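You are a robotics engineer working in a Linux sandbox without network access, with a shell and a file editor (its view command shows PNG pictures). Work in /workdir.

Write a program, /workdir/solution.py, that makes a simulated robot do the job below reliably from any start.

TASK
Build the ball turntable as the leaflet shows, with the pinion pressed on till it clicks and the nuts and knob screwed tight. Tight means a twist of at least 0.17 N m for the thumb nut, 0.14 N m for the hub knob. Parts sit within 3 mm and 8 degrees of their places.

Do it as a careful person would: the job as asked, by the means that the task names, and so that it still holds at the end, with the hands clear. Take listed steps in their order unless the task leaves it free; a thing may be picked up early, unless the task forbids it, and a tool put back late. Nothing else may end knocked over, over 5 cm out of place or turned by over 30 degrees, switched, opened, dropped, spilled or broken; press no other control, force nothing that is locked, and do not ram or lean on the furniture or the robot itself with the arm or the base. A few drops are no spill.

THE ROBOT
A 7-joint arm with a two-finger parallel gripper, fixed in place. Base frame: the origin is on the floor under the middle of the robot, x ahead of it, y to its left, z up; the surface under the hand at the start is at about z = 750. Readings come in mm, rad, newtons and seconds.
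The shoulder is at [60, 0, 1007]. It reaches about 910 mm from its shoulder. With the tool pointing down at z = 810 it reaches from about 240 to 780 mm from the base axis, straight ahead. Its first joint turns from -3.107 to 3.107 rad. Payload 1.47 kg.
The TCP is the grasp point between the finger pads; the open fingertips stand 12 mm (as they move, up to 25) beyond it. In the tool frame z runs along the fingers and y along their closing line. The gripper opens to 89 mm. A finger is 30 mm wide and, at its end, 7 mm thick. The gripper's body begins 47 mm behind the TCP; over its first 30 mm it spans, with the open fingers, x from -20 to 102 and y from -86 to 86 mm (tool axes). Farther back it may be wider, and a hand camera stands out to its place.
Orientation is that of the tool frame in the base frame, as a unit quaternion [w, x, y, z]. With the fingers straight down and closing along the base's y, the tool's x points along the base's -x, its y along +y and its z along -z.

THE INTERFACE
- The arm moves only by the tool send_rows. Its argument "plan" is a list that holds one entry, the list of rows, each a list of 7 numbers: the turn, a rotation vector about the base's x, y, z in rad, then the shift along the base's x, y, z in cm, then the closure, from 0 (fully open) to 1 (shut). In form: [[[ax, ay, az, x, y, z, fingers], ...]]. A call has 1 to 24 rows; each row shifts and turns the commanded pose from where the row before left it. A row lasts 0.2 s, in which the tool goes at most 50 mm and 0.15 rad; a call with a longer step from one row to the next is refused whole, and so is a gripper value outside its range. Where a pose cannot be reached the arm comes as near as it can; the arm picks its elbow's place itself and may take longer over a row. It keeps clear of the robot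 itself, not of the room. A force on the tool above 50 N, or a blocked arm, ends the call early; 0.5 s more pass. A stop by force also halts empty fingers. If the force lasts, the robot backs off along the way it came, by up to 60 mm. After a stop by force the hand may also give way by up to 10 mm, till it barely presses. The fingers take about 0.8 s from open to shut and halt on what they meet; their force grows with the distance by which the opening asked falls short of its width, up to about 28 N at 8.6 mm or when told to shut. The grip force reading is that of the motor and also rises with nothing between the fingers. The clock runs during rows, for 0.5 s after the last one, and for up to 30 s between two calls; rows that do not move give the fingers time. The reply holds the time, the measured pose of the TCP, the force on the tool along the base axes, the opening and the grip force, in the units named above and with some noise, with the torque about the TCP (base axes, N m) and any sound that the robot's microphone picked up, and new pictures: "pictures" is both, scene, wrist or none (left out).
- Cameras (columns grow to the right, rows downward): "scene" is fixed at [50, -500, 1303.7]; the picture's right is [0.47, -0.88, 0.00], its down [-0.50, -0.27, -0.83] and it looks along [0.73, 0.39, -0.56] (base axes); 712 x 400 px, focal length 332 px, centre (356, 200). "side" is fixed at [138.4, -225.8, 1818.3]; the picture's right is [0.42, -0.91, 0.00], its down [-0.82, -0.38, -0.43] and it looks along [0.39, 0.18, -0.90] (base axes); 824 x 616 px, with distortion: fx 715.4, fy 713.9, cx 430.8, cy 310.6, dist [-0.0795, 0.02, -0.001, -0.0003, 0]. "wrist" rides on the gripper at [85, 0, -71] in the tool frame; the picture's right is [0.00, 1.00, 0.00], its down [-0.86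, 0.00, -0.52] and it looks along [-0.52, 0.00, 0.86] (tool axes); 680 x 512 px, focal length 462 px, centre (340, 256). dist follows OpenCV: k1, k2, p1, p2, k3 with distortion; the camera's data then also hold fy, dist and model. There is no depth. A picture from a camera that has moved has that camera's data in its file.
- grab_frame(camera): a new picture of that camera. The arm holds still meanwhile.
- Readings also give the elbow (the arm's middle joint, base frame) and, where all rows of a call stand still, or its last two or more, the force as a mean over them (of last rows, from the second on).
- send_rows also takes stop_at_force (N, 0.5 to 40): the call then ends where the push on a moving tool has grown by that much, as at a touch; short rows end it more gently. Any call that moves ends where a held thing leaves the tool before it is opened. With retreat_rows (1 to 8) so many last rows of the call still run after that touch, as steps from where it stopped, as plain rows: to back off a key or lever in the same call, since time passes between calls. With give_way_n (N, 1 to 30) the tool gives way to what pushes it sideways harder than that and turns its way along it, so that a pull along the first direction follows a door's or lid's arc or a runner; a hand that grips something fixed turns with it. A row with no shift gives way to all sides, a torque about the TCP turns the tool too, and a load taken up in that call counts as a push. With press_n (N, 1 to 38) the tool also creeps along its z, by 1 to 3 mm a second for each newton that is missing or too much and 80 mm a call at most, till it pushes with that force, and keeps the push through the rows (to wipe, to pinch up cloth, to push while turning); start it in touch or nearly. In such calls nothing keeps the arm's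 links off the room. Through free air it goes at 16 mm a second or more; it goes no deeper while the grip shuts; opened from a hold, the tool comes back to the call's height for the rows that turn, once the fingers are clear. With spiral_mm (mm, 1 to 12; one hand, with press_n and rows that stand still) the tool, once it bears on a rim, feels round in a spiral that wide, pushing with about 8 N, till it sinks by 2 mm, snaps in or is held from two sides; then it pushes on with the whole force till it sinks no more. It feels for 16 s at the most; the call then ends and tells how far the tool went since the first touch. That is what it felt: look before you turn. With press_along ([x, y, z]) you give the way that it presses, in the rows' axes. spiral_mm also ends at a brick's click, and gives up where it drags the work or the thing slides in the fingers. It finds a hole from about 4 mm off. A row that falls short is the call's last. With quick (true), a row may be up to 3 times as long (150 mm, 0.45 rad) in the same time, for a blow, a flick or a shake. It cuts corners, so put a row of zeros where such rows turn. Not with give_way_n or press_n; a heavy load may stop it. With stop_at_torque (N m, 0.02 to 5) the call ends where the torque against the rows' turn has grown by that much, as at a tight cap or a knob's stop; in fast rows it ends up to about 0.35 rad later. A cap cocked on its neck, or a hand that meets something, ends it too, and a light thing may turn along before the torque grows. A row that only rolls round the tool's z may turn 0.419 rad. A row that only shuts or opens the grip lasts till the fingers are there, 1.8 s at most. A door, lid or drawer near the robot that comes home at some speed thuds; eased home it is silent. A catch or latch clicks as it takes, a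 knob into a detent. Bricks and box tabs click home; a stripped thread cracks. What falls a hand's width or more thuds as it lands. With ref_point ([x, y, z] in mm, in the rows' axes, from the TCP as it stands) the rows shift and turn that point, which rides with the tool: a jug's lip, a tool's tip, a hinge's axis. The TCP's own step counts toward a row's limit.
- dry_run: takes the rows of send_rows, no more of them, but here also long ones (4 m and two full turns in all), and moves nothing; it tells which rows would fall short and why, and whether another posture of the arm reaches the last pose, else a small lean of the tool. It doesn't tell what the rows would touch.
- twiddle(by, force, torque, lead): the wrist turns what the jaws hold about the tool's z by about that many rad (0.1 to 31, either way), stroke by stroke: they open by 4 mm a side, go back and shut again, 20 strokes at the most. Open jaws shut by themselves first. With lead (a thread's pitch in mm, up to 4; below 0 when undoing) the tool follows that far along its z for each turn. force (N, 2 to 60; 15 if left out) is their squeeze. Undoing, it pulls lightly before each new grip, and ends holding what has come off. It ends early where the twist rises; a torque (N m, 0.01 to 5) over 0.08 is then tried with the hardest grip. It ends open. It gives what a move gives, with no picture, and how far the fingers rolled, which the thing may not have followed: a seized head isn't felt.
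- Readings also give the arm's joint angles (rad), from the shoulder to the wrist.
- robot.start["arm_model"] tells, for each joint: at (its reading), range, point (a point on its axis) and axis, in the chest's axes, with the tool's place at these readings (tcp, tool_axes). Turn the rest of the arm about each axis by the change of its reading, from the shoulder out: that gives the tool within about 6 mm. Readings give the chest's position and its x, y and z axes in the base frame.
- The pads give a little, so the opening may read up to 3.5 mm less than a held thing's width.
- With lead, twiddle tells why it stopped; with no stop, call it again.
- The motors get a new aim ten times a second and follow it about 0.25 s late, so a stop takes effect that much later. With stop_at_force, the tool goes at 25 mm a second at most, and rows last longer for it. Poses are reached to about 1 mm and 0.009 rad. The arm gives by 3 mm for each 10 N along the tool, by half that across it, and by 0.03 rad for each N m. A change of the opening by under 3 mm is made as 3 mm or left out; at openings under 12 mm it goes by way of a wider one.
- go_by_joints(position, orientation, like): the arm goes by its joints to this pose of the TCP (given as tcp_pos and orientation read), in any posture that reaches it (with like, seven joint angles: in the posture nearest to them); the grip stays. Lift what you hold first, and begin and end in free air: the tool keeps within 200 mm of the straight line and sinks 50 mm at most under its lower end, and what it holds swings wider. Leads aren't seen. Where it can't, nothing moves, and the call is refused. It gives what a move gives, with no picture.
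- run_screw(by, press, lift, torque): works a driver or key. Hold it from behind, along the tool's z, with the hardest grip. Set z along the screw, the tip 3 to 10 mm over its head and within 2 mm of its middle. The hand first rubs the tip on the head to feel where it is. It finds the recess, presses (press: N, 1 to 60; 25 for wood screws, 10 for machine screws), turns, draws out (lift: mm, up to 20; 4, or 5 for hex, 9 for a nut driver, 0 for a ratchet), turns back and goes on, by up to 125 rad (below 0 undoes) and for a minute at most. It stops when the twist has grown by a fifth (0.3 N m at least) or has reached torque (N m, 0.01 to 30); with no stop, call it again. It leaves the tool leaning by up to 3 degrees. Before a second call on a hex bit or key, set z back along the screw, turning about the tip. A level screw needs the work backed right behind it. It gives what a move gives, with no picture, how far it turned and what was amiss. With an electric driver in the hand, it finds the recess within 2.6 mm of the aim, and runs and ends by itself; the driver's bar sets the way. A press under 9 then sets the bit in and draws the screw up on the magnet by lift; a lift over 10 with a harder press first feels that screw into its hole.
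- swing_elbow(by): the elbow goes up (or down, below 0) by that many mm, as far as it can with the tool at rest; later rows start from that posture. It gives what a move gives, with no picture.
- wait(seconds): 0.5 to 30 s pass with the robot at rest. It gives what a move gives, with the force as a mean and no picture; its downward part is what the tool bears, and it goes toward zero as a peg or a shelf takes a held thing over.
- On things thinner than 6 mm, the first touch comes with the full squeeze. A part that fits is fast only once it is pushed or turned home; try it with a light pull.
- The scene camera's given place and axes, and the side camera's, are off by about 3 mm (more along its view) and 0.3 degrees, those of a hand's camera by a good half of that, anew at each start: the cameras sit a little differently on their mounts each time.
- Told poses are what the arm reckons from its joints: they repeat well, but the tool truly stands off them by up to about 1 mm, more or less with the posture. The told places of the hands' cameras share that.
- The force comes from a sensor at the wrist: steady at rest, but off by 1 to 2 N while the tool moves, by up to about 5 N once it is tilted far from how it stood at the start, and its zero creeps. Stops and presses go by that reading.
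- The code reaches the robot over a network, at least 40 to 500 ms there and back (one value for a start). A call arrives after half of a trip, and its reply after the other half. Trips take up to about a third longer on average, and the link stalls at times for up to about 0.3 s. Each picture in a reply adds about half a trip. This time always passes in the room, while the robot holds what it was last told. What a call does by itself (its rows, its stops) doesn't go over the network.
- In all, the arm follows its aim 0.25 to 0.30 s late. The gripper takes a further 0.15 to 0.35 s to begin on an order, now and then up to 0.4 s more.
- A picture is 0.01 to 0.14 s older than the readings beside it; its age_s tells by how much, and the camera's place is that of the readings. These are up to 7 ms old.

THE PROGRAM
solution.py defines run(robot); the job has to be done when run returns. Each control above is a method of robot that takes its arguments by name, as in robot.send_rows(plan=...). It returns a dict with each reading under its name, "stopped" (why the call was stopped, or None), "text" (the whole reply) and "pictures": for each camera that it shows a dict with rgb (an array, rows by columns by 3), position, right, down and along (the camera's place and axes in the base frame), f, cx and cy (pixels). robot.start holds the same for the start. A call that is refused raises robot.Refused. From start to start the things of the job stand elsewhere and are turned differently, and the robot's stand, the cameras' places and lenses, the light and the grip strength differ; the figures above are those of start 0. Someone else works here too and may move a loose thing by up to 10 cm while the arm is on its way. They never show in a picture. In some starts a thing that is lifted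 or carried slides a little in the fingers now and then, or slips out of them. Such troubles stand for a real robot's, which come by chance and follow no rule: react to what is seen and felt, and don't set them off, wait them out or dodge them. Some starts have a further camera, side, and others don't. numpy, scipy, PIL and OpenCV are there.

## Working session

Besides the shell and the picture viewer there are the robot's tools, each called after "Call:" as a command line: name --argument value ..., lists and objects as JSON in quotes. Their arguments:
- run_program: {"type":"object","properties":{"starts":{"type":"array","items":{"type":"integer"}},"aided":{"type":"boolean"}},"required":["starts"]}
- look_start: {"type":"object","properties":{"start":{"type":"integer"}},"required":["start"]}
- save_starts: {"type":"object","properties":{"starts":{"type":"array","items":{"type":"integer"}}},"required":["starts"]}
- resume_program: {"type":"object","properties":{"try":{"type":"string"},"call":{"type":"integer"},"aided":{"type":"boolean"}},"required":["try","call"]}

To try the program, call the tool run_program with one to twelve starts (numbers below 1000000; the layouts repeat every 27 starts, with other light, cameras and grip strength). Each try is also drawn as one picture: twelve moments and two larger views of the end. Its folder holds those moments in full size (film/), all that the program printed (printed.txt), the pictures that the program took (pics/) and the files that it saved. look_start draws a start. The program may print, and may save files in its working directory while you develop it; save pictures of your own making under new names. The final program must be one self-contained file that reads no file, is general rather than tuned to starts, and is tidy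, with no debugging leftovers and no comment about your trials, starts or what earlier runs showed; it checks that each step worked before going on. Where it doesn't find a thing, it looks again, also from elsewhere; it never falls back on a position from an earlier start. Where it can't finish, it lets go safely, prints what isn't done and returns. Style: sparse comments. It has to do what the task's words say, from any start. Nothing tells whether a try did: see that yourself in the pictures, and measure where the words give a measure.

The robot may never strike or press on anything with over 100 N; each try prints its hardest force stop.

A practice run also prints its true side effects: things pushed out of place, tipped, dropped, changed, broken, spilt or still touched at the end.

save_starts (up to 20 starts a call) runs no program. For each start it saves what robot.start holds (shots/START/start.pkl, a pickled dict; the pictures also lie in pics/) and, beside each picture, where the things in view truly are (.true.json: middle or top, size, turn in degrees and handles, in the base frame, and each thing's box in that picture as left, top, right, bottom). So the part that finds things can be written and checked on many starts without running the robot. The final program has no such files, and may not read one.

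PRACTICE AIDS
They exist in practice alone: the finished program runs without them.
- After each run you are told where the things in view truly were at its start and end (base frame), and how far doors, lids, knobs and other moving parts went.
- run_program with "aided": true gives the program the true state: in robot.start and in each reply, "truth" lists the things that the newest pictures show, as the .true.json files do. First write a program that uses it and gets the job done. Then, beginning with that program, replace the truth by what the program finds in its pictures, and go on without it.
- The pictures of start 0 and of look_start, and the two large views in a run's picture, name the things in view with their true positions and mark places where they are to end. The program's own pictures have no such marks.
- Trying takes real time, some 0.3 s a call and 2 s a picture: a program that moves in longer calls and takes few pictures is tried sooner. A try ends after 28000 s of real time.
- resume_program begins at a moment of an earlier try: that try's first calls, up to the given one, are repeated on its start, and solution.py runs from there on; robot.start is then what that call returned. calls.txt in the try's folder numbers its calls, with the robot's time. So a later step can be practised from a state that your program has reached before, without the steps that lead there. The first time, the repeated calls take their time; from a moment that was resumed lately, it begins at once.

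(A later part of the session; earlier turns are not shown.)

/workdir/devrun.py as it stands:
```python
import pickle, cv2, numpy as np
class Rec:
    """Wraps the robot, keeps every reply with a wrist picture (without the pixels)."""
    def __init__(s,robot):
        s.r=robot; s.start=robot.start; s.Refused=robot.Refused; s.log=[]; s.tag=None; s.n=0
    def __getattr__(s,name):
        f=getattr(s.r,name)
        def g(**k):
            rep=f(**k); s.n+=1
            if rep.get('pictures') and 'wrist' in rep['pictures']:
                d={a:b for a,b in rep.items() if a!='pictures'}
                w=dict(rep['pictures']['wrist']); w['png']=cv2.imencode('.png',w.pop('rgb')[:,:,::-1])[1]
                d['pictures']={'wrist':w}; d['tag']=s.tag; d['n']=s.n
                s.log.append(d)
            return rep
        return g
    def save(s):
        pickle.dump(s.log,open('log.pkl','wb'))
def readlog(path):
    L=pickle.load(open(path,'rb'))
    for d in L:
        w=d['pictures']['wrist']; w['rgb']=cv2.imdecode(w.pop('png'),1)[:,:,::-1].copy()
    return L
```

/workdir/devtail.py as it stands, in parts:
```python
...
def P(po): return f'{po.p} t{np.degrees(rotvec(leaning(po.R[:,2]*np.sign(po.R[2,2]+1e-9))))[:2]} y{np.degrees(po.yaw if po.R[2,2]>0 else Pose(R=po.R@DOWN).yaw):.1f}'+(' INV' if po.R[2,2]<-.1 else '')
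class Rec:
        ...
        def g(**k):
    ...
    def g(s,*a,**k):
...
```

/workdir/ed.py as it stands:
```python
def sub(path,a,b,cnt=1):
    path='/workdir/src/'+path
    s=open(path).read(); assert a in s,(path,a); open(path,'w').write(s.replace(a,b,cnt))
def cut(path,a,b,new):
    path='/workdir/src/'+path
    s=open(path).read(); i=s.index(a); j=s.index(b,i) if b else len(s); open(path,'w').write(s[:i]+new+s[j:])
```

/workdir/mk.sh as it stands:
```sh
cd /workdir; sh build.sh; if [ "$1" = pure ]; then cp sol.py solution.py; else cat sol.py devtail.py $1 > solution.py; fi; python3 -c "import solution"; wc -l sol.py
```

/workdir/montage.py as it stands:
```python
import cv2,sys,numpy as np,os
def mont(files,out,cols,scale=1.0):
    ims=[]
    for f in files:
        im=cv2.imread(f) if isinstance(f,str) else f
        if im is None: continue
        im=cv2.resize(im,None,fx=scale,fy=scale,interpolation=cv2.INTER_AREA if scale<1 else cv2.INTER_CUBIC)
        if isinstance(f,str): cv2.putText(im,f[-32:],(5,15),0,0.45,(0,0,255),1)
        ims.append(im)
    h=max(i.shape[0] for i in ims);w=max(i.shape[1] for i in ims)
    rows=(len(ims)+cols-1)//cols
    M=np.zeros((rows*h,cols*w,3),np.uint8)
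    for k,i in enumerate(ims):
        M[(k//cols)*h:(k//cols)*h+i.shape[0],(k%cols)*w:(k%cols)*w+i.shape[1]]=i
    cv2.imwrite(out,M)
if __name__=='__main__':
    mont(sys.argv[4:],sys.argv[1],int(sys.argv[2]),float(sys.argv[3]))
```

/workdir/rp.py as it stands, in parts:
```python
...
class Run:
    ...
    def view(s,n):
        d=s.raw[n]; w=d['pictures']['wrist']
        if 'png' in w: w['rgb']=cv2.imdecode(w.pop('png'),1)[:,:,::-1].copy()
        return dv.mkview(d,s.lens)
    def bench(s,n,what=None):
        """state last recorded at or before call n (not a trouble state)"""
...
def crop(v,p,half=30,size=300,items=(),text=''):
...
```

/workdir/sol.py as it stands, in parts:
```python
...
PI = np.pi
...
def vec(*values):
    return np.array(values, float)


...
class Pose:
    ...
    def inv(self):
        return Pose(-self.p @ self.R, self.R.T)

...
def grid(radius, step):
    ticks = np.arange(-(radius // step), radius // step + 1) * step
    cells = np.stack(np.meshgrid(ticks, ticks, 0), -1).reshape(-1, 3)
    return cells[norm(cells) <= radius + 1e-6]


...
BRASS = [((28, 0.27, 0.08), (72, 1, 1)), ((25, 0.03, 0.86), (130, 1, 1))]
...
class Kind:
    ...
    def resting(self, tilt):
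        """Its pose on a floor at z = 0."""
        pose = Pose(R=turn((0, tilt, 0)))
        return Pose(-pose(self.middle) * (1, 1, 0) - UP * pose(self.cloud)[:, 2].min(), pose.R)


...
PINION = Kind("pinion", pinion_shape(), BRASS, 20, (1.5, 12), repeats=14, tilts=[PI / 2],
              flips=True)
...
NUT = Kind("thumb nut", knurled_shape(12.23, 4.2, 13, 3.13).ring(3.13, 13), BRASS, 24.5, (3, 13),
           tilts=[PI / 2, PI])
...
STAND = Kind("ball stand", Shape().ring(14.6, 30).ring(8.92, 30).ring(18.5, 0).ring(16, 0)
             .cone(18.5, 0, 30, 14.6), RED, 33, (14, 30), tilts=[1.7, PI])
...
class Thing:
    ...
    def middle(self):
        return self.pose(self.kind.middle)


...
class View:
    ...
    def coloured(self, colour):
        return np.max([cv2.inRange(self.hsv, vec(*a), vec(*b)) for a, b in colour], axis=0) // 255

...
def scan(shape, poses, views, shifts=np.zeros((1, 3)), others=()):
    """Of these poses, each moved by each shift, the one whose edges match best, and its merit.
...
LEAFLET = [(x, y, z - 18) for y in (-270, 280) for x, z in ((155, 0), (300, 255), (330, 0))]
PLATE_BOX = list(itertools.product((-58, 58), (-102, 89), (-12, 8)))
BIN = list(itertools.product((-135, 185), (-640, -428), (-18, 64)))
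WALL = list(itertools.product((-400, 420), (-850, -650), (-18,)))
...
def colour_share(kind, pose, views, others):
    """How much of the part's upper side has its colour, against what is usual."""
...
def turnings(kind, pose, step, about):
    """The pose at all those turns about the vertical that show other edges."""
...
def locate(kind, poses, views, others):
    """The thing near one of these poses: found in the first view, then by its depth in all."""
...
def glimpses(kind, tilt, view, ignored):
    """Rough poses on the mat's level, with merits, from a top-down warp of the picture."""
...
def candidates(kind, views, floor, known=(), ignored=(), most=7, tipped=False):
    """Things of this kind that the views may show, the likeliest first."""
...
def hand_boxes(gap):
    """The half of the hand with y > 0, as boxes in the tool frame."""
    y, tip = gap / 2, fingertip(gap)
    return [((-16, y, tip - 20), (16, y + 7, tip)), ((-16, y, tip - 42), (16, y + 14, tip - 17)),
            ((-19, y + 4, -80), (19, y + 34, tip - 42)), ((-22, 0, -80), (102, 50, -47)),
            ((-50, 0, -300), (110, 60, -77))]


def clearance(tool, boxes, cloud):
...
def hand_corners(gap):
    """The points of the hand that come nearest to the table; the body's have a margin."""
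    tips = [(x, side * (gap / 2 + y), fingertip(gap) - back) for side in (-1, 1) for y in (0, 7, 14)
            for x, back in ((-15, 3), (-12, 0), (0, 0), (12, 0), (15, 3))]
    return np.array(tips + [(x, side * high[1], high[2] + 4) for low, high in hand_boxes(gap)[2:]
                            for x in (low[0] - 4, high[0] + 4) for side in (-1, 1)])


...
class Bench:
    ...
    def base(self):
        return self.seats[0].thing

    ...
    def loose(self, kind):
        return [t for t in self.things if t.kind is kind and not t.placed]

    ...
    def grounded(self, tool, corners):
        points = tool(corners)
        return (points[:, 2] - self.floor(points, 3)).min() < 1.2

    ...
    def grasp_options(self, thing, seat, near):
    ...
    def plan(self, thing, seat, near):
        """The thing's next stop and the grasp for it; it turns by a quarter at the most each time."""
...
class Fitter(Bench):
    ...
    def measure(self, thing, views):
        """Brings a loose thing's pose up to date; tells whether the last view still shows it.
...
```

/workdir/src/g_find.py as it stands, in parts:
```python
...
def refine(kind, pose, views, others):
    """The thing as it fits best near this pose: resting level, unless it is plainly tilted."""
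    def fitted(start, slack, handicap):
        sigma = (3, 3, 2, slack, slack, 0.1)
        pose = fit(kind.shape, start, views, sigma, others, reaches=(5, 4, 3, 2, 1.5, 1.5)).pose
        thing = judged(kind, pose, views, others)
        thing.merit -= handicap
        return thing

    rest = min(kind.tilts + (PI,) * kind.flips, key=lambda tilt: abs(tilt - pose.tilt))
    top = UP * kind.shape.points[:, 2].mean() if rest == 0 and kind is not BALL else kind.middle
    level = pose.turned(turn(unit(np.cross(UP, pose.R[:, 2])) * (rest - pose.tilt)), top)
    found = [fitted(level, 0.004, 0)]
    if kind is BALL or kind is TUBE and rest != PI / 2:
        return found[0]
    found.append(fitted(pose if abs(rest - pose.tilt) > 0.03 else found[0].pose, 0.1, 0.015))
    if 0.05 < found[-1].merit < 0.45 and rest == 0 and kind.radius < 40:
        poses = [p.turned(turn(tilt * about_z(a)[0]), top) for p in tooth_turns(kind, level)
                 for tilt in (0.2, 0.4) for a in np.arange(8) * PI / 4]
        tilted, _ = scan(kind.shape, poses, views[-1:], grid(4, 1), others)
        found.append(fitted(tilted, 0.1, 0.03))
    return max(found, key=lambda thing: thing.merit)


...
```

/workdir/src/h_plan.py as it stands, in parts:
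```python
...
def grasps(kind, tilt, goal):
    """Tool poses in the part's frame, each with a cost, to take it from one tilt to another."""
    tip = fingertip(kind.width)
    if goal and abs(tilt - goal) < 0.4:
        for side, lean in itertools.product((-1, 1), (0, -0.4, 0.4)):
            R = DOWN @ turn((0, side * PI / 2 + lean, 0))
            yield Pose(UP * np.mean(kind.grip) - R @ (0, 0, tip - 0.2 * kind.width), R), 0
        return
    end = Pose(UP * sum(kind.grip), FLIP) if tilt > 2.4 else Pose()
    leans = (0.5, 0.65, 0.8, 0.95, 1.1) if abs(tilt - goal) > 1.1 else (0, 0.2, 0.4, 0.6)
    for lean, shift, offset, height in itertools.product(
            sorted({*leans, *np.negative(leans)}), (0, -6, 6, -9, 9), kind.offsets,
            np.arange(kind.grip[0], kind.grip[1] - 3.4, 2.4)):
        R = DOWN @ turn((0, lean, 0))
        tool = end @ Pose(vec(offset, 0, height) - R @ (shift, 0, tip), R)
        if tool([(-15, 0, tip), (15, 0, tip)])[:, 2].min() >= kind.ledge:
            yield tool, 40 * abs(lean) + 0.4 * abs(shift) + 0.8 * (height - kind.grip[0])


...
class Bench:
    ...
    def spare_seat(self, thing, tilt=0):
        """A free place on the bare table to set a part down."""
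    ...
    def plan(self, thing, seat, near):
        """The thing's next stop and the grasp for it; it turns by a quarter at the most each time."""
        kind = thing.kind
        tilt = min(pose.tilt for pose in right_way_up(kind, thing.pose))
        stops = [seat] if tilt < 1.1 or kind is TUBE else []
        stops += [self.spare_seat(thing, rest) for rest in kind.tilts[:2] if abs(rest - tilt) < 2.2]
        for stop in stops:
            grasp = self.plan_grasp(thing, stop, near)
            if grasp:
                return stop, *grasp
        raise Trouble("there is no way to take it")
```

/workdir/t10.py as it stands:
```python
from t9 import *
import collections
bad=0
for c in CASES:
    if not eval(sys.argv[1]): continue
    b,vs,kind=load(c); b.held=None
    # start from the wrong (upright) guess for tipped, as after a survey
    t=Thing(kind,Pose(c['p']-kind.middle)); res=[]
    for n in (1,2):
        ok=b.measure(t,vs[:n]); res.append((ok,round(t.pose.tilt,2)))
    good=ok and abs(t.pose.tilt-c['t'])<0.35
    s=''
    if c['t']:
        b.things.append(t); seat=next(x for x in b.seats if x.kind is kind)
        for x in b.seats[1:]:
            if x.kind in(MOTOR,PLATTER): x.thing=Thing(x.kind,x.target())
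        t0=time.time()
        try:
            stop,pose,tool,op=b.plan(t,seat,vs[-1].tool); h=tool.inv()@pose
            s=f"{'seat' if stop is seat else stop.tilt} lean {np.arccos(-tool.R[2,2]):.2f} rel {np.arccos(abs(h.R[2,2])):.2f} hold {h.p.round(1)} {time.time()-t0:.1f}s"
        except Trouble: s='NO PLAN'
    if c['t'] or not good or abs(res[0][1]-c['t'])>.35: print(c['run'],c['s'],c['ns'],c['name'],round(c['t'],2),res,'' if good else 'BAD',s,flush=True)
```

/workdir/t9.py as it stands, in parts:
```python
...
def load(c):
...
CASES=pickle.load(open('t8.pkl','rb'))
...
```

```bash
cd /workdir && cat > e.py <<'EOF'
from ed import *
sub('h_plan.py','''    if goal and abs(tilt - goal) < 0.4:
''','''    if 0 < goal < PI and abs(tilt - goal) < 0.4:
''')
sub('h_plan.py','''        stops += [self.spare_seat(thing, rest) for rest in kind.tilts[:2] if abs(rest - tilt) < 2.2]
        for stop in stops:
''','''        rests = kind.tilts[:2] if tilt < 2.4 else (kind.tilts[1], PI)
        for stop in stops + [self.spare_seat(thing, rest) for rest in rests]:
''')
EOF
python3 e.py && sh mk.sh && python3 t10.py "c['t']>2.4" && grep -h "DROP\|FAILED\|SURVEY\|LIST" runs/021_*/log.txt | cut -c1-330
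```

```text
1620 sol.py
021 0 [34, 35] thumb nut 3.14 [(True, np.float64(3.08)), (True, np.float64(3.11))]  3.141592653589793 lean 0.03 rel 0.00 hold [ 0.  -0.  17.2] 1.0s
021 4 [20, 22] thumb nut 3.14 [(True, np.float64(3.14)), (True, np.float64(3.14))]  1.5707963267948966 lean 0.65 rel 0.65 hold [ 1.   0.  18.9] 1.4s
021 4 [49, 50] knob 3.14 [(True, np.float64(0.08)), (True, np.float64(0.2))] BAD seat lean 0.20 rel 0.00 hold [ 0.   0.  35.2] 0.3s
021 5 [47, 50] knob 3.14 [(True, np.float64(3.14)), (True, np.float64(3.14))]  1.5707963267948966 lean 0.50 rel 0.50 hold [-4.7 -0.  16.8] 2.5s
LIST earing [568 216 769] t0 m0.85; ball [ 503 -274  775] t0 m0.81; bridge [538 156 770] t0 m0.79; mb nut [682 -23 764] t0 m0.78; mb nut [682  32 764] t0 m0.78; ball [ 460 -101  775] t0 m0.76; ball [ 409 -409  765] t0 m0.70; knob [683 -83 764] t0 m0.68;  stand [ 697 -331  769] t0 m0.66; r tube [502  78 780] t0 m0.65;  stand [ 61
DROP thumb nut 120 19 22 at [415.  -25.3] found [484.5  75.6 762.8] tilt 0.44 m 0.16
DROP thumb nut 50 33 35 at [433.6   5.1] found [347.5 -35.6 755.8] tilt 0.00 m 0.63
FAILED knob it isn't where it was seen
DROP pinion 50 50 52 at [380.  224.6] found [377.2 223.2 755.9] tilt 0.00 m 0.58
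DROP ball stand 50 64 66 at [ 470.7 -190.7] found [ 388.5 -163.6  765.2] tilt 1.70 m 0.62
DROP ball stand 120 77 at [ 494.4 -182.9] not found
DROP ball stand 120 90 93 at [ 417.3 -297.9] found [ 421.  -292.6  764.8] tilt 0.00 m 0.68
DROP bearing 50 105 108 at [398.8 111.8] found [396.8 110.4 753. ] tilt 0.00 m 0.78
DROP double gear 120 119 121 at [513.1 249.6] found [514.2 249.7 765.4] tilt 0.00 m 0.71
FAILED spacer tube it isn't where it was seen
DROP spacer tube 120 137 139 at [619.2 277.8] found [620.8 281.9 778.5] tilt 0.00 m 0.78
DROP ball 50 152 156 at [ 468.9 -210. ] found [ 472.3 -214.3  775.7] tilt 0.00 m 0.74
FAILED ball it isn't where it was seen
SURVEY 159
LIST bridge [538 156 769] t0 m0.78; mb nut [484  81 763] t0 m0.77; ball [ 473 -214  776] t0 m0.77; earing [397 110 753] t0 m0.73; ball [ 409 -409  766] t0 m0.68; knob [660 -68 764] t0 m0.67; mb nut [348 -35 754] t0 m0.67;  stand [ 390 -163  765] t97 m0.67; motor [397 335 769] t0 m0.66;  stand [ 421 -292  763] t0 m0.65; pinion [3
LIST earing [568 315 767] t0 m0.85; ball [ 503 -179  776] t0 m0.81; bridge [538 254 767] t0 m0.80; ball [479  60 776] t0 m0.79; mb nut [678 145 762] t0 m0.79; mb nut [682  74 763] t0 m0.79;  stand [ 535 -126  770] t0 m0.71; ball [ 352 -258  768] t0 m0.70; knob [682  14 763] t0 m0.70;  stand [ 719 -212  770] t0 m0.69;  stand [ 65
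DROP thumb nut 50 19 21 at [410.  143.4] found [411.  155.9 756.5] tilt 0.00 m 0.79
DROP thumb nut 50 33 37 at [444.5 -39.6] found [435.3 -47.3 756.3] tilt 0.00 m 0.74
DROP knob 120 52 54 at [ 412.6 -182.3] found [ 403.5 -180.2  759.1] tilt 0.00 m 0.74
DROP pinion 50 67 69 at [408.7 381.4] found [399.7 389.5 755.7] tilt 0.00 m 0.72
DROP ball stand 50 80 83 at [499.6 -78.3] found [501.3 -77.  768.9] tilt 0.08 m 0.63
DROP ball stand 120 94 96 at [ 588.  -228.1] found [ 585.2 -227.6  769.9] tilt 0.00 m 0.63
DROP ball stand 50 107 109 at [ 372.9 -109.1] found [ 367.4 -113.4  765.2] tilt 0.00 m 0.66
DROP bearing 120 120 122 at [471.9 340.7] found [471.1 340.2 759.4] tilt 0.00 m 0.80
DROP double gear 50 133 136 at [588.1 363.3] found [573.4 369.8 765.5] tilt 0.00 m 0.71
DROP spacer tube 50 150 152 at [414.4 271.4] found [416.4 288.8 772.2] tilt 0.00 m 0.66
DROP spacer tube 50 165 167 at [676.1 370.3] found [677.8 368.2 779.2] tilt 0.00 m 0.78
DROP ball 120 178 180 at [362.6  25.5] found [359.4  39.6 767.1] tilt 0.00 m 0.69
DROP ball 120 191 194 at [444.4  40.9] found [431.1  46.  766.8] tilt 0.00 m 0.71
SURVEY 194
LIST earing [471 340 759] t0 m0.85; bridge [538 254 767] t0 m0.80; mb nut [411 156 756] t0 m0.78; knob [ 401 -183  758] t13 m0.77; ball [431  45 768] t0 m0.75; ball [ 353 -258  768] t0 m0.74; ball [359  39 768] t0 m0.70; mb nut [435 -48 756] t0 m0.70;  stand [ 584 -229  771] t0 m0.70;  stand [500 -78 773] t8 m0.67;  stand [ 367 
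LIST earing [617 315 766] t0 m0.83; bridge [587 255 766] t0 m0.77; ball [515 -32 776] t0 m0.77; ball [ 538 -261  776] t0 m0.74; mb nut [730  75 762] t0 m0.72; mb nut [730 130 762] t0 m0.72; ball [ 446 -120  770] t0 m0.71;  stand [ 676 -232  772] t0 m0.67;  stand [ 608 -232  772] t0 m0.66;  stand [ 744 -232  771] t0 m0.66; knob [
DROP thumb nut 120 19 22 at [499.  117.6] found [528.2 127.2 762.1] tilt 0.00 m 0.81
DROP thumb nut 50 33 35 at [457.5  58.1] found [457.6  57.3 756.2] tilt 0.00 m 0.66
DROP knob 50 46 50 at [455.2 209.6] found [500.3 199.1 756.8] tilt 0.12 m 0.70
FAILED pinion it isn't where it was seen
DROP ball stand 120 63 67 at [ 536.4 -166.2] found [ 534.2 -158.8  772.6] tilt 0.05 m 0.47
DROP ball stand 120 78 80 at [ 432.1 -210.9] found [ 451.1 -210.7  764.9] tilt 0.00 m 0.67
DROP ball stand 50 91 93 at [ 710.9 -238.2] found [ 710.4 -229.   770.9] tilt 0.00 m 0.68
DROP bearing 50 106 108 at [416.8 227.4] found [379.9 167.6 752.8] tilt 0.00 m 0.60
DROP double gear 120 119 121 at [657.2 372.9] found [655.2 362.9 765.6] tilt 0.00 m 0.60
DROP spacer tube 120 133 137 at [418.7 285. ] found [413.5 282.6 772.4] tilt 0.00 m 0.75
DROP spacer tube 50 148 150 at [733.1 322.4] found [717.9 328.7 779.1] tilt 0.00 m 0.80
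DROP ball 50 161 at [509.1 -53.4] not found
DROP ball 50 172 175 at [494.2 -56.3] found [466.6 -62.9 767.5] tilt 0.00 m 0.66
SURVEY 175
LIST mb nut [529 127 759] t0 m0.79; bridge [587 255 766] t0 m0.78; earing [378 168 753] t0 m0.75; knob [499 200 753] t0 m0.72; ball [466 -64 768] t0 m0.70; ball [ 446 -121  768] t0 m0.69; mb nut [456  57 756] t0 m0.66;  stand [ 713 -234  767] t0 m0.66;  stand [ 451 -213  763] t0 m0.65; pinion [536 377 761] t0 m0.63; motor [500 3
LIST earing [568 214 767] t0 m0.86; bridge [538 153 767] t0 m0.80; mb nut [682 -27 762] t0 m0.78; ball [464  25 776] t0 m0.78; mb nut [688  19 763] t0 m0.77; ball [ 470 -388  770] t0 m0.72; ball [ 396 -296  768] t0 m0.72; knob [683 -87 764] t0 m0.70;  stand [ 627 -333  772] t0 m0.66;  stand [ 695 -334  771] t0 m0.66;  stand [ 57
DROP thumb nut 50 19 22 at [ 435.7 -181.1] found [ 327.4 -300.   756.6] tilt 0.50 m 0.31
DROP thumb nut 120 33 35 at [406.5 114.9] found [400.7 117.2 756. ] tilt 0.00 m 0.74
DROP knob 120 46 50 at [ 463.8 -212.5] found [ 512.1 -186.1  762.1] tilt 0.00 m 0.49
DROP pinion 50 61 64 at [372.9 235.3] found [291.9 245.8 755.9] tilt 0.00 m 0.19
DROP ball stand 50 78 80 at [ 516.  -270.7] found [ 529.9 -257.5  769.8] tilt 0.00 m 0.65
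DROP ball stand 120 91 93 at [ 405.1 -158. ] found [ 398.7 -167.9  764.3] tilt 1.70 m 0.59
DROP ball stand 50 105 109 at [431.  -81.2] found [418.3 -43.9 763.6] tilt 1.70 m 0.66
DROP bearing 50 120 123 at [376.7  51.3] found [365.6  51.7 753.8] tilt 0.00 m 0.77
DROP double gear 50 134 136 at [524.9 257.9] found [522.4 256.2 765.7] tilt 0.00 m 0.78
DROP spacer tube 120 149 151 at [610.8 249.8] found [635.6 254.1 760.9] tilt 1.57 m 0.41
DROP spacer tube 50 162 166 at [416.8 276.6] found [416.3 280.7 772.5] tilt 0.00 m 0.73
DROP ball 50 177 180 at [441.6  59.9] found [399.2  25.3 766.7] tilt 0.00 m 0.71
DROP ball 120 193 195 at [ 603.4 -340.4] found [ 622.3 -340.6  776.7] tilt 0.00 m 0.77
SURVEY 195
LIST bridge [538 153 767] t0 m0.78; ball [ 624 -343  775] t0 m0.77; mb nut [400 115 756] t0 m0.73; ball [ 396 -297  768] t0 m0.73; earing [366  51 753] t0 m0.71; ball [399  24 769] t0 m0.71;  stand [ 529 -260  772] t0 m0.67; knob [ 513 -189  759] t0 m0.63; motor [514 356 769] t0 m0.61; e gear [523 254 766] t0 m0.60;  stand [419 
```

```bash
cd /workdir && cat > v.py <<'EOF'
from t9 import *
import sol
c=[c for c in CASES if c['run']=='021' and c['s']==4 and c['name']=='knob'][0]
b,vs,kind=load(c); b.held=None
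_l=sol.locate
R=[]
def l(*a):
    t=_l(*a); R.append(t); print(P(t.pose),round(t.pose.tilt,2),round(t.merit,2),'collar',round(scan(kind.shape.under,[t.pose],a[2],grid(0.7,0.35))[1],2), 'edges',round(scan(kind.shape,[t.pose],a[2])[1],2)); return t
sol.locate=l
t=Thing(kind,Pose(c['p']-kind.middle))
for n in (1,2):
    b.measure(t,vs[:n]); print()
ims=[crop(v,R[-1].middle,25,300,it) for v in vs for it in ([],[(kind.shape,R[-1].pose)],[(kind.shape,R[-5].pose)])]
mont(ims,'pics/x.png',3)
EOF
python3 v.py
```

```text
[498.6 201.1 749.9] t[2.3 4.3] y-0.0 0.08 0.58 collar 0.17 edges 0.59
[498.8 201.  750.6] t[2.1 3.7] y-0.0 0.07 0.57 collar 0.17 edges 0.58
[490.1 192.3 763.5] t[ 57.8 -69. ] y40.0 1.57 0.23 collar 0.14 edges 0.23
[503.9 208.3 755. ] t[ 43.9 -22.3] y-116.9 0.86 0.41 collar 0.08 edges 0.41
[500.2 200.5 771.2] t[1.9 4.6] y-0.0 INV 3.06 0.32 collar 0.1 edges 0.42

[499.6 200.6 747.8] t[0. 0.] y-0.0 0.0 0.5 collar 0.09 edges 0.5
[502.6 200.7 747.3] t[  0.4 -11.7] y-0.0 0.2 0.53 collar 0.04 edges 0.55
[492.  190.2 759. ] t[-67.7  59.3] y48.8 1.57 0.22 collar 0.09 edges 0.22
[505.8 207.4 752.2] t[ 37.7 -31.7] y-130.0 0.86 0.34 collar 0.04 edges 0.34
[499.7 200.5 771.6] t[ 0. -0.] y-0.0 INV 3.14 0.23 collar 0.09 edges 0.35
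```

View /workdir/pics/x.png

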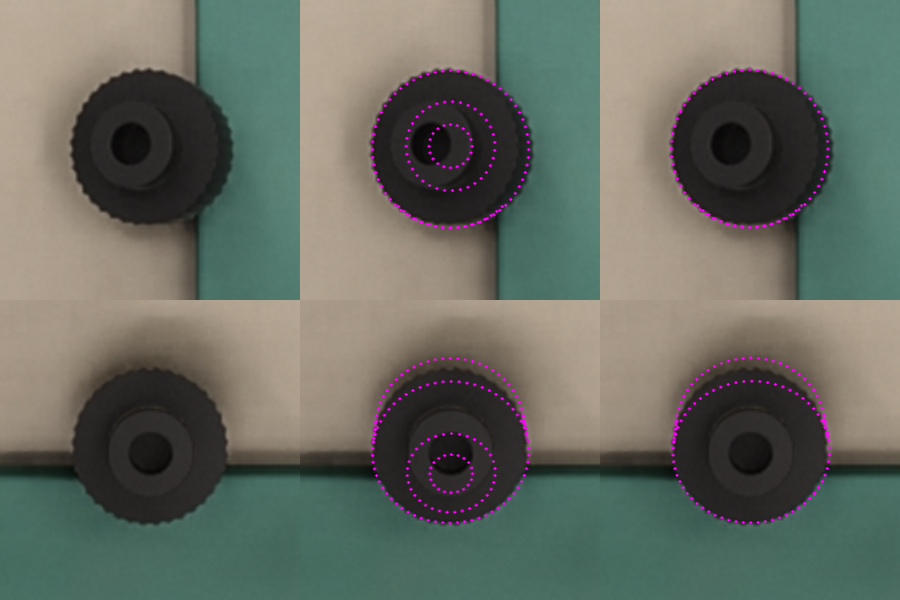

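```bash
cd /workdir && cat > e.py <<'EOF'
from ed import *
sub('g_find.py','''< 0.45 and rest == 0 and kind''','''< 0.45 and rest in (0, PI) and kind''')
EOF
python3 e.py && sh mk.sh && python3 v.py && time python3 t10.py "c['name'] in ('knob','thumb nut')" | sed 's/np.float64//g'
```

```text
1620 sol.py
[498.6 201.1 749.9] t[2.3 4.3] y-0.0 0.08 0.58 collar 0.17 edges 0.59
[498.8 201.  750.6] t[2.1 3.7] y-0.0 0.07 0.57 collar 0.17 edges 0.58
[490.1 192.3 763.5] t[ 57.8 -69. ] y40.0 1.57 0.23 collar 0.14 edges 0.23
[503.9 208.3 755. ] t[ 43.9 -22.3] y-116.9 0.86 0.41 collar 0.08 edges 0.41
[496.5 201.1 768.7] t[  0.2 -17.5] y0.0 INV 2.84 1.05 collar 0.31 edges 0.55

[496.5 200.7 771.1] t[ -0.2 -18.1] y0.0 INV 2.83 1.0 collar 0.27 edges 0.52
[502.6 200.7 747.3] t[  0.3 -11.6] y-0.0 0.2 0.53 collar 0.04 edges 0.55
[492.1 190.1 758.5] t[-67.6  59.4] y48.7 1.57 0.22 collar 0.08 edges 0.22
[502.9 208.8 753.4] t[ 46.4 -16.5] y-109.6 0.86 0.4 collar 0.08 edges 0.4
[496.5 200.6 771.1] t[ -0.1 -17.8] y0.0 INV 2.83 0.98 collar 0.27 edges 0.52

021 0 [34, 35] thumb nut 3.14 [(True, (3.08)), (True, (3.11))]  3.141592653589793 lean 0.03 rel 0.00 hold [ 0.  -0.  17.2] 1.1s
021 4 [20, 22] thumb nut 3.14 [(True, (3.14)), (True, (3.14))]  1.5707963267948966 lean 0.65 rel 0.65 hold [ 1.   0.  18.9] 1.4s
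021 4 [49, 50] knob 3.14 [(True, (2.84)), (True, (2.83))]  1.5707963267948966 lean 0.18 rel 0.50 hold [-5.8  0.  14.7] 1.8s
021 5 [20, 22] thumb nut 1.57 [(True, (1.59)), (True, (1.57))]  1.5707963267948966 lean 0.00 rel 1.57 hold [-8.   0.  20.5] 0.3s
021 5 [47, 50] knob 3.14 [(True, (3.14)), (True, (3.14))]  1.5707963267948966 lean 0.50 rel 0.50 hold [-4.7 -0.  16.8] 2.8s
021 11 [53, 54] knob 0.86 [(True, (0.0)), (True, (0.77))]  0 lean 0.17 rel 0.60 hold [ 8.8 -0.  29.5] 0.9s
019 35 [323, 324] knob 0.86 [(True, (0.0)), (True, (0.8))]  0 lean 0.26 rel 0.60 hold [-5.5  0.  33.4] 1.0s
019 62 [272, 273] knob 0.86 [(True, (0.0)), (True, (0.76))]  seat lean 0.76 rel nan hold [ 0.   0.  32.8] 0.7s
019 62 [300, 301] knob 0.86 [(True, (0.0)), (True, (0.77))]  0 lean 0.23 rel 0.60 hold [-5.5  0.  33.4] 1.1s
019 35 [440, 441] knob 0.86 [(True, (0.05)), (True, (0.81))]  0 lean 0.43 rel 0.40 hold [-3.1 -0.  32.2] 1.1s/workdir/t10.py:20: RuntimeWarning: invalid value encountered in arccos
  s=f"{'seat' if stop is seat else stop.tilt} lean {np.arccos(-tool.R[2,2]):.2f} rel {np.arccos(abs(h.R[2,2])):.2f} hold {h.p.round(1)} {time.time()-t0:.1f}s"

real	1m52.660s
user	1m49.584s
sys	0m1.436s
```

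```bash
cd /workdir && cat > v.py <<'EOF'
from rp import *
import time
ims=[]
for run,s,ns,kind in (('020',77,[77,78,79,80,81],PINION),('021',5,[61],PINION),('021',0,[19],NUT),('021',0,[77],STAND)):
    r=Run(run,s); ns=[n for n in ns if n in r.raw]; vs=[r.view(n) for n in ns]; b=r.bench(ns[0])
    ign=[b.base.pose(x) for x in (LEAFLET,BIN,WALL,PLATE_BOX)]
    t0=time.time()
    c=candidates(kind,vs,b.floor,[t for t in b.things if t.placed],ign,tipped=True)
    print(run,s,ns,kind.name,f'{time.time()-t0:.1f}s',[(t.middle.round().astype(int).tolist(),round(float(t.pose.tilt),2),round(float(t.merit),2)) for t in c[:6]])
    if len(vs)==1: ims.append(vs[0].raw[:,:,::-1])
mont(ims,'pics/x.png',3)
r=Run('020',89); b=r.bench(366,'measure'); 
print([(t.kind.name,t.middle.round(),round(t.pose.tilt,2)) for t in b.things if not t.placed], b.base.pose.p)
t=max(b.loose(STAND),key=lambda t:t.pose.tilt); seat=next(s for s in b.seats if s.kind is STAND and not s.thing)
n=max(k for k in r.raw if k<=366)
t0=time.time(); stop,pose,tool,op=b.plan(t,seat,r.view(n).tool); print(stop.tilt,stop.at,P(tool),op,time.time()-t0)
EOF
python3 v.py
```

```text
020 77 [77, 78, 79, 80, 81] pinion 2.4s [([682, 76, 764], 0.0, 0.34), ([686, 184, 765], 0.0, 0.34), ([666, 261, 770], 0.0, 0.09), ([523, -78, 770], 0.0, 0.04), ([481, 477, 756], 0.0, 0.03), ([435, -280, 769], 0.0, 0.01)]
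021 5 [61] pinion 0.6s [([400, 115, 756], 0.0, 0.26), ([292, 246, 756], 0.0, 0.19), ([404, 122, 761], 1.57, 0.12), ([295, 253, 761], 1.57, 0.09), ([321, 249, 761], 1.57, 0.02), ([447, 220, 756], 0.0, 0.02)]
021 0 [19] thumb nut 1.7s [([471, -107, 763], 0.37, 0.28), ([471, -104, 762], 2.84, 0.21), ([482, 81, 762], 2.74, 0.17), ([485, 76, 763], 0.44, 0.16), ([467, -91, 768], 1.54, 0.14), ([449, -115, 762], 1.57, 0.08)]
021 0 [77] ball stand 1.1s [([390, -163, 766], 1.7, 0.64), ([550, -346, 770], 0.0, 0.62), ([388, -163, 764], 0.13, 0.45), ([546, -339, 771], 2.74, 0.39), ([547, -341, 772], 1.7, 0.23), ([398, -164, 766], 3.14, 0.23)]
[('ball', array([499., -80., 776.]), np.float64(0.0)), ('ball', array([507.,   5., 776.]), np.float64(0.0)), ('ball', array([ 317., -119.,  768.]), np.float64(0.0)), ('ball stand', array([638.,  42., 772.]), np.float64(1.7))] [580.87 186.53 768.28]Traceback (most recent call last):
  File "/workdir/v.py", line 16, in <module>
    t0=time.time(); stop,pose,tool,op=b.plan(t,seat,r.view(n).tool); print(stop.tilt,stop.at,P(tool),op,time.time()-t0)
                                      ~~~~~~^^^^^^^^^^^^^^^^^^^^^^^
  File "/workdir/sol.py", line 1210, in plan
    raise Trouble("there is no way to take it")
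sol.Trouble: there is no way to take it
```

View /workdir/pics/x.png

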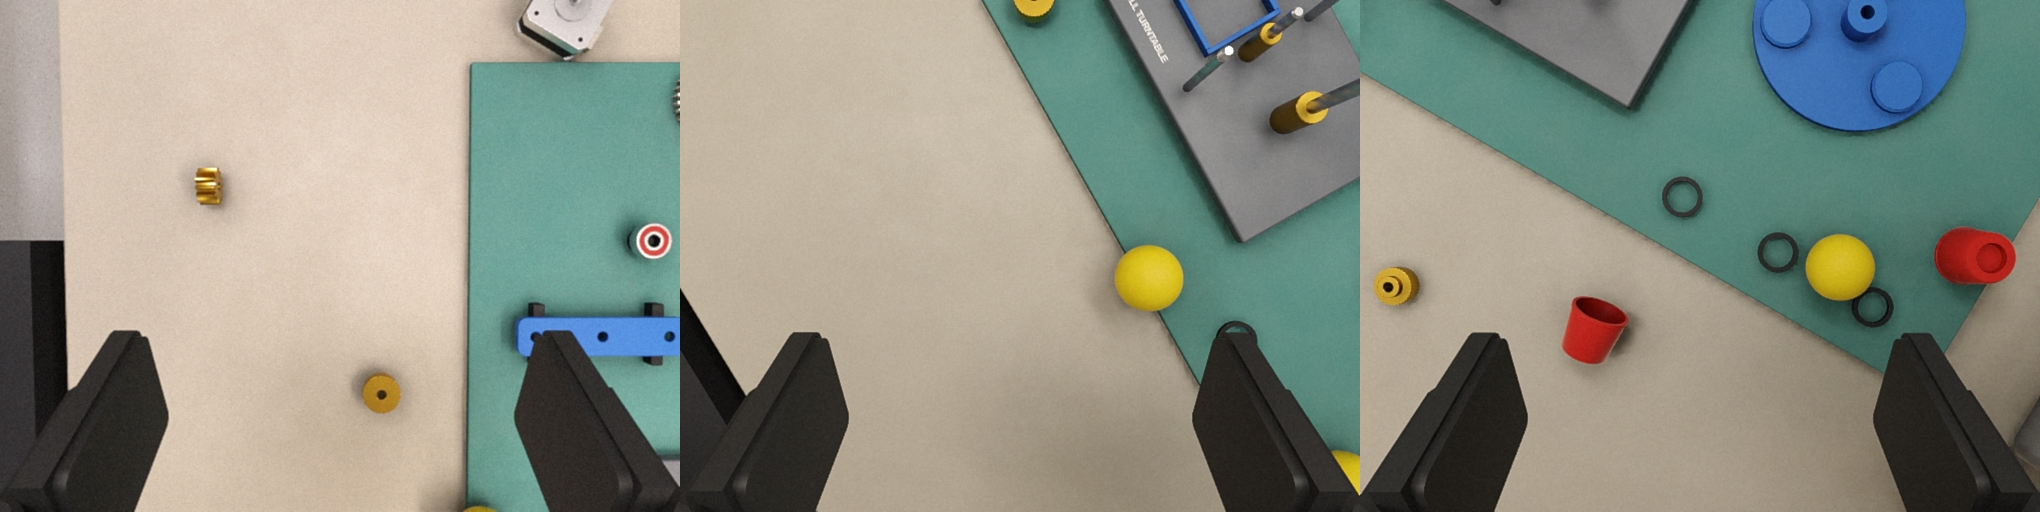

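```bash
cd /workdir && grep -n "pinion" runs/020_start77/log.txt | cut -c1-150 | head -8; cat > v.py <<'EOF'
from rp import *
import time
ims=[]
r=Run('021',5); v=r.view(61); b=r.bench(61)
ign=[b.base.pose(x) for x in (LEAFLET,BIN,WALL,PLATE_BOX)]
for tilt in PINION.tilts:
    for m,pose,spot,_ in sorted(glimpses(PINION,tilt,v,ign),key=lambda g:-g[0])[:4]: print(tilt,round(m,2),spot.round())
c=[t for t in candidates(PINION,[v],b.floor,[],ign,tipped=True) if t.middle[0]<310]
for t in c:
    print(P(t.pose),t.merit,'edges',scan(PINION.shape,[t.pose],[v])[1],'col',colour_share(PINION,t.pose,[v],[]))
    ims.append(crop(v,t.middle,25,250,[(PINION.shape,t.pose)]))
raw=v.raw; v.raw=np.dstack([v.coloured(BRASS)*255]*3).astype(np.uint8); ims.append(crop(v,t.middle,25,250)); v.raw=raw
r=Run('020',77); b=r.bench(77)
for n in (77,78,79,80,81):
    v=r.view(n); ims.append(cv2.resize(v.raw[:,:,::-1],(332,250)))
ims=[cv2.copyMakeBorder(i,0,0,0,332-i.shape[1],0) for i in ims]
r=Run('020',89); n=max(k for k in r.raw if k<=366); ims.append(cv2.resize(r.view(n).raw[:,:,::-1],(332,250)))
mont(ims,'pics/x.png',3)
EOF
python3 v.py
```

```text
10:LIST earing [567 316 768] t0 m0.86; ball [515 -82 777] t0 m0.80; mb nut [682  76 763] t0 m0.78; mb nut [687 184 762] t0 m0.77; bridge [538 256 768]
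107:== pinion
109:    meas pinion [455.7 407.5 751.4] t[ -0.5 -26.6] y30.8 m 0.45
113:    meas pinion [456.7 407.4 757.9] t[ -0.  -30.5] y30.8 m 0.54
129:    at_seat pinion [-0.8  0.3  6.4] [580.  121.9 801.9] t[ 0. -0.] y9.4 m 0.02
156:    at_seat pinion [ 0.  -1.  10.5] [580.8 120.6 805.9] t[ 0. -0.] y18.1 m 0.15
184:    at_seat pinion [ 0.  -0.9 10.4] [580.8 120.7 805.8] t[-0. -0.] y16.1 m 0.14
207:LIST mb nut [682  76 764] t0 m0.83; bridge [538 256 768] t0 m0.80; mb nut [687 184 763] t0 m0.78; ball [515 -83 777] t0 m0.78; r tube [677 373 779
0 0.68 [400. 118. 768.]
0 0.61 [294. 245. 768.]
0 0.16 [440. 196. 768.]
0 0.15 [442. 220. 768.]
1.5707963267948966 0.33 [298. 252. 769.]
1.5707963267948966 0.32 [290. 243. 769.]
1.5707963267948966 0.31 [443. 199. 769.]
1.5707963267948966 0.3 [443. 190. 769.]
[291.9 245.8 749.9] t[ 0. -0.] y13.3 0.19052192568778992 edges 0.05809121494639307 col 0.8901515151515151
[290.7 249.2 761.2] t[ 62.9 -64.3] y25.1 0.08608536324413339 edges 0.13605001080868756 col 0.7954545454545454
```

View /workdir/pics/x.png

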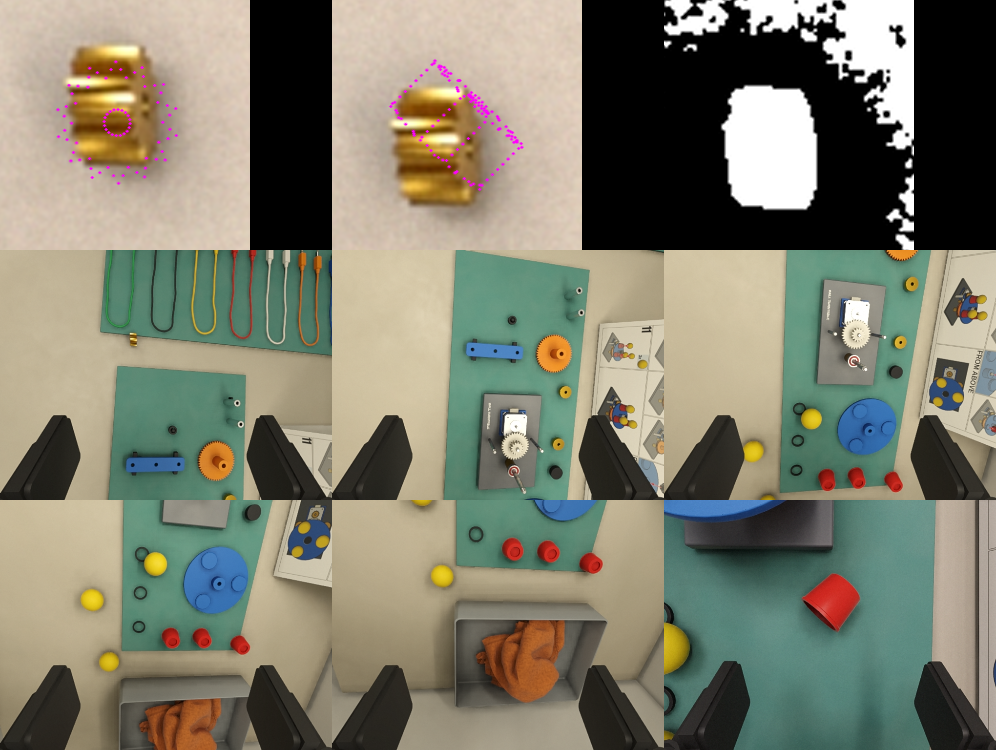

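```bash
cd /workdir && cat > v.py <<'EOF'
from rp import *
import time,collections
for run,s,n,p in (('021',5,61,(292,246,762)),('020',77,77,(481,477,762))):
    r=Run(run,s); v=r.view(n); b=r.bench(n); kind=PINION
    ign=[b.base.pose(x) for x in (LEAFLET,BIN,WALL,PLATE_BOX)]
    for tilt in PINION.tilts:
        print(tilt,[(round(float(m),2),spot.round().tolist()) for m,pose,spot,_ in sorted(glimpses(PINION,tilt,v,ign),key=lambda g:-g[0])[:6]])
    rest=kind.resting(PI/2); rest.p+=vec(*p)-rest(kind.middle)
    t0=time.time(); t=locate(kind,turnings(kind,rest,1.2,kind.middle),[v],[]); print(P(t.pose),t.merit,scan(kind.shape,[t.pose],[v])[1],time.time()-t0)
r=Run('020',89); b=r.bench(366,'measure'); 
t=max(b.loose(STAND),key=lambda t:t.pose.tilt); seat=next(s for s in b.seats if s.kind is STAND and not s.thing)
n=max(k for k in r.raw if k<=366); near=r.view(n).tool; kind=STAND
print(t.pose.p,t.pose.R[:,2],b.base.pose.inv()(t.middle))
corners = np.vstack([hand_corners(kind.width), hand_corners(kind.width + 18)])
cloud=b.cloud(t.pose.p,without=t)
for rest in (0,1.7):
    stop=b.spare_seat(t,rest); C=collections.Counter(); best=[]
    for cost,i,pose,tool in b.grasp_options(t,stop,near):
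        if cost==np.inf: C['posture']+=1; continue
        if b.grounded(tool,corners): C['ground']+=1; continue
        room=[round(float(clearance(tool,[bx],cloud)),1) for bx in hand_boxes(kind.width+9)]
        C['room' if min(room)<1.5 else 'ok']+=1; best.append((min(room),room,P(tool)))
    print(rest,C,sorted(best,key=lambda x:-x[0])[:3])
EOF
python3 v.py
```

```text
0 [(0.68, [400.0, 118.0, 768.0]), (0.61, [294.0, 245.0, 768.0]), (0.16, [440.0, 196.0, 768.0]), (0.15, [442.0, 220.0, 768.0]), (0.15, [440.0, 242.0, 768.0]), (0.14, [440.0, 173.0, 768.0])]
1.5707963267948966 [(0.33, [298.0, 252.0, 769.0]), (0.32, [290.0, 243.0, 769.0]), (0.31, [443.0, 199.0, 769.0]), (0.3, [443.0, 190.0, 769.0]), (0.29, [443.0, 213.0, 769.0]), (0.29, [443.0, 223.0, 769.0])]
[287.3 248.1 761.9] t[ 14.8 -88.8] y9.5 0.27268870696268777 0.27268870696268777 0.1869668960571289
0 [(0.43, [483.0, 474.0, 768.0]), (0.4, [671.0, 250.0, 768.0]), (0.24, [680.0, 268.0, 768.0]), (0.23, [674.0, 279.0, 768.0]), (0.22, [629.0, 267.0, 768.0]), (0.22, [650.0, 234.0, 768.0])]
1.5707963267948966 [(0.36, [480.0, 477.0, 769.0]), (0.35, [677.0, 242.0, 769.0]), (0.34, [660.0, 288.0, 769.0]), (0.34, [662.0, 233.0, 769.0]), (0.33, [633.0, 276.0, 769.0]), (0.32, [648.0, 291.0, 769.0])]
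[477.1 483.  761.8] t[-8.5 89.6] y5.4 0.24638245081698681 0.3109437988617603 0.14054393768310547
[627.85  30.98 774.05] [ 0.67  0.73 -0.13] [  57.42 -144.39    3.49]
0 Counter({'posture': 2855, 'ground': 85, 'room': 20}) [(0.0, [17.2, 15.2, 0.0, 0.0, 0.0], '[643.4  48.  796.3] t[-25.4  23.1] y47.7 INV'), (0.0, [17.9, 16.4, 0.0, 0.0, 0.0], '[643.3  47.9 797.7] t[-25.4  23.1] y47.7 INV'), (0.0, [11.0, 6.3, 0.0, 0.0, 0.0], '[641.3  54.5 793.9] t[-40.5  19.6] y43.9 INV')]
1.7 Counter({'posture': 41, 'ground': 17, 'room': 2}) [(0.0, [8.0, 19.0, 0.0, 0.0, 17.9], '[639.2  43.5 788.9] t[ 11.5 -10.5] y47.7 INV'), (0.0, [8.0, 19.0, 0.0, 0.0, 8.3], '[639.2  43.5 788.9] t[ 11.5 -10.5] y-132.3 INV')]
```

```bash
cd /workdir && for f in runs/0{15,16,17,18,19,20,21}_*/log.txt; do n=$(grep -n "left the tool" $f | cut -d: -f1); for k in $n; do echo "--- $f $(head -$k $f | grep '^==' | tail -1)"; head -$k $f | grep '^  #' | tail -4 | cut -c1-125; done; done 2>/dev/null | head -120
```

```text
--- runs/015_start0/log.txt == platter
  #205  4 stop_at=6  t=743 [ 639.4 -212.5  791.6] F [-0.3  0.2 -0.1] gap 41.2  
  #206  2   t=744 [ 639.4 -212.4  791.7] F [0.1 0.1 0.1] gap 24.0  
  #207  4  pic t=746 [ 639.8 -212.6  817.3] F [-0.3 -0.2 -1.3] gap 24.0  
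  #208  23  pic t=747 [ 639.2 -212.3  922.8] F [-0.5  0.3 -0.8] gap 0.0 STOP row 5: the held thing left the tool 
--- runs/015_start2/log.txt == thumb nut
  #149  1  pic t=365 [682.3 -24.9 805.7] F [-0.4 -0.8  0.6] gap 42.1  
  #150  4 stop_at=6  t=369 [682.4 -24.8 789.3] F [ 0.  -0.5  0.7] gap 42.1  
  #151  2   t=371 [682.4 -25.  789.2] F [ 0.1 -0.4  1. ] gap 24.2  
  #152  4  pic t=372 [682.9 -24.7 814.9] F [-0.1 -0.7  0.4] gap 0.0 STOP row 4: the held thing left the tool 
--- runs/015_start21/log.txt == ball
  #283  8  pic t=1152 [ 397.8 -255.4  835.4] F [ 0.6 -1.1  0. ] gap 88.7  
  #284  13  pic t=1156 [ 441.6 -281.5  822.4] F [ 0.2 -0.8 -0.3] gap 57.6  
  #285  5 stop_at=6  t=1160 [ 442.  -281.5  783.3] F [ 0.3 -0.9 -0.2] gap 57.6  
  #286  2   t=1163 [ 441.7 -280.7  783.6] F [ 0.3 -0.8 -0.2] gap 38.9 STOP row 2: the held thing left the tool 
--- runs/015_start21/log.txt == ball
  #320  10  pic t=1258 [491.  -90.8 843.2] F [ 0.6 -0.6 -0.3] gap 88.7  
  #321  21  pic t=1264 [515.9 -46.3 827.8] F [ 0.5 -0.6 -0.2] gap 58.0  
  #322  5 stop_at=6  t=1268 [515.3 -46.8 789. ] F [ 0.3 -0.4 -0.3] gap 58.0  
  #323  2   t=1270 [515.2 -46.8 789.2] F [ 0.3 -0.5 -0.3] gap 38.0 STOP row 2: the held thing left the tool 
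--- runs/015_start21/log.txt == ball
  #342  22  pic t=1332 [ 405.9 -299.7  835.1] F [ 0.9 -0.4 -0.2] gap 88.7  
  #343  13  pic t=1336 [ 450.9 -275.6  822.2] F [ 0.6 -0.7 -0.3] gap 58.0  
  #344  6 stop_at=6  t=1339 [ 451.1 -275.8  784.2] F [ 0.6 -0.5 -0.3] gap 58.0  
  #345  2   t=1342 [ 450.7 -275.7  783.9] F [ 0.7 -0.7 -0.5] gap 38.3 STOP row 2: the held thing left the tool 
--- runs/016_start4/log.txt == base
  #13  4 stop_at=6  t=49 [731.6  62.2 786. ] F [0.5 0.3 0.6] gap 42.0  
  #14  2   t=50 [731.7  62.1 786.5] F [ 0.6 -0.1  0.3] gap 24.8  
  #15  2 stop_at=15  t=51 [731.1  61.1 796.5] F [ 0.4  0.1 -0.1] gap 24.8  
  #16  3  pic t=52 [731.6  61.3 800.1] F [0.4 0.  0.1] gap 0.0 STOP row 1: the held thing left the tool 
--- runs/018_start48/log.txt == thumb nut
  #222  3 stop_at=6  t=610 [732.4 114.6 787.1] F [-0.4  0.5 -0.4] gap 42.5  
  #223  2   t=612 [732.1 114.5 786.8] F [-0.1  0.6 -0.4] gap 24.5  
  #224  2 stop_at=15  t=613 [732.  114.2 797.1] F [-0.2  0.3 -0.3] gap 24.5  
  #225  3  pic t=614 [732.  114.4 811.6] F [ 0.2  0.5 -0.2] gap 0.0 STOP row 3: the held thing left the tool 
--- runs/020_start60/log.txt == motor
  #33  4 stop_at=6  t=92 [413.2  93.2 791.1] F [0.1 0.  0.2] gap 59.9  
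  #34  2   t=94 [413.   93.1 791.1] F [0.  0.1 0. ] gap 41.9  
  #35  2 stop_at=15  t=96 [412.8  93.1 800.6] F [ 0.   0.  -1.6] gap 41.9  
  #36  3  pic t=97 [413.   93.1 815.8] F [-0.2  0.1  0.2] gap 31.1 STOP row 3: the held thing left the tool 
--- runs/020_start64/log.txt == platter
  #233  2 stop_at=6  t=863 [ 639.  -212.8  792.9] F [ 0.2 -0.1  0.2] gap 41.6  
  #234  2   t=865 [ 639.4 -212.4  793.2] F [-0.2  0.1  0.8] gap 22.8  
  #235  2 stop_at=15  t=866 [ 638.9 -212.7  802.6] F [ 0.1 -0.2 -1.2] gap 22.8  
  #236  3  pic t=868 [ 639.4 -212.7  818.5] F [ 0.  -0.3 -0.3] gap 0.0 STOP row 3: the held thing left the tool 
--- runs/020_start77/log.txt == pinion
  #68  2   t=164 [448.  408.2 784.2] F [-1.9  1.  -0.6] gap 20.0  
  #69  2 stop_at=15  t=165 [447.8 408.6 794.5] F [-1.7  1.3 -1. ] gap 20.0  
  #70  3  pic t=167 [447.8 408.4 809.4] F [-1.4  1.2 -1. ] gap 20.0  
  #71  24  pic t=168 [440.5 403.1 809.5] F [-1.7  0.9 -1. ] gap 0.0 STOP row 4: the held thing left the tool 
--- runs/020_start78/log.txt == platter
  #239  2 stop_at=6  t=852 [ 640.1 -312.6  791.5] F [ 0.4 -0.4 -0.4] gap 42.0  
  #240  2   t=853 [ 640.1 -312.5  791.6] F [ 0.3 -0.7 -0.2] gap 24.0  
  #241  2 stop_at=15  t=854 [ 639.8 -312.5  802.3] F [ 0.3 -0.5 -1.2] gap 24.0  
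  #242  3  pic t=855 [ 640.2 -313.1  817.1] F [ 0.4 -0.4 -0.8] gap 0.0 STOP row 3: the held thing left the tool 
--- runs/020_start89/log.txt == ball stand
  #354  2 stop_at=15  t=1365 [ 736.  -143.3  803.3] F [ 0.6  0.2 -0.4] gap 32.4  
  #355  3  pic t=1366 [ 736.1 -142.9  817.6] F [ 0.3  0.2 -0.5] gap 32.4  
  #356  24   t=1372 [625.    3.6 929.6] F [ 0.2  0.3 -0.3] gap 32.4  
  #357  17  pic t=1373 [602.3  37.7 929.4] F [0.5 0.2 0. ] gap 0.0 STOP row 5: the held thing left the tool heard=thud
```

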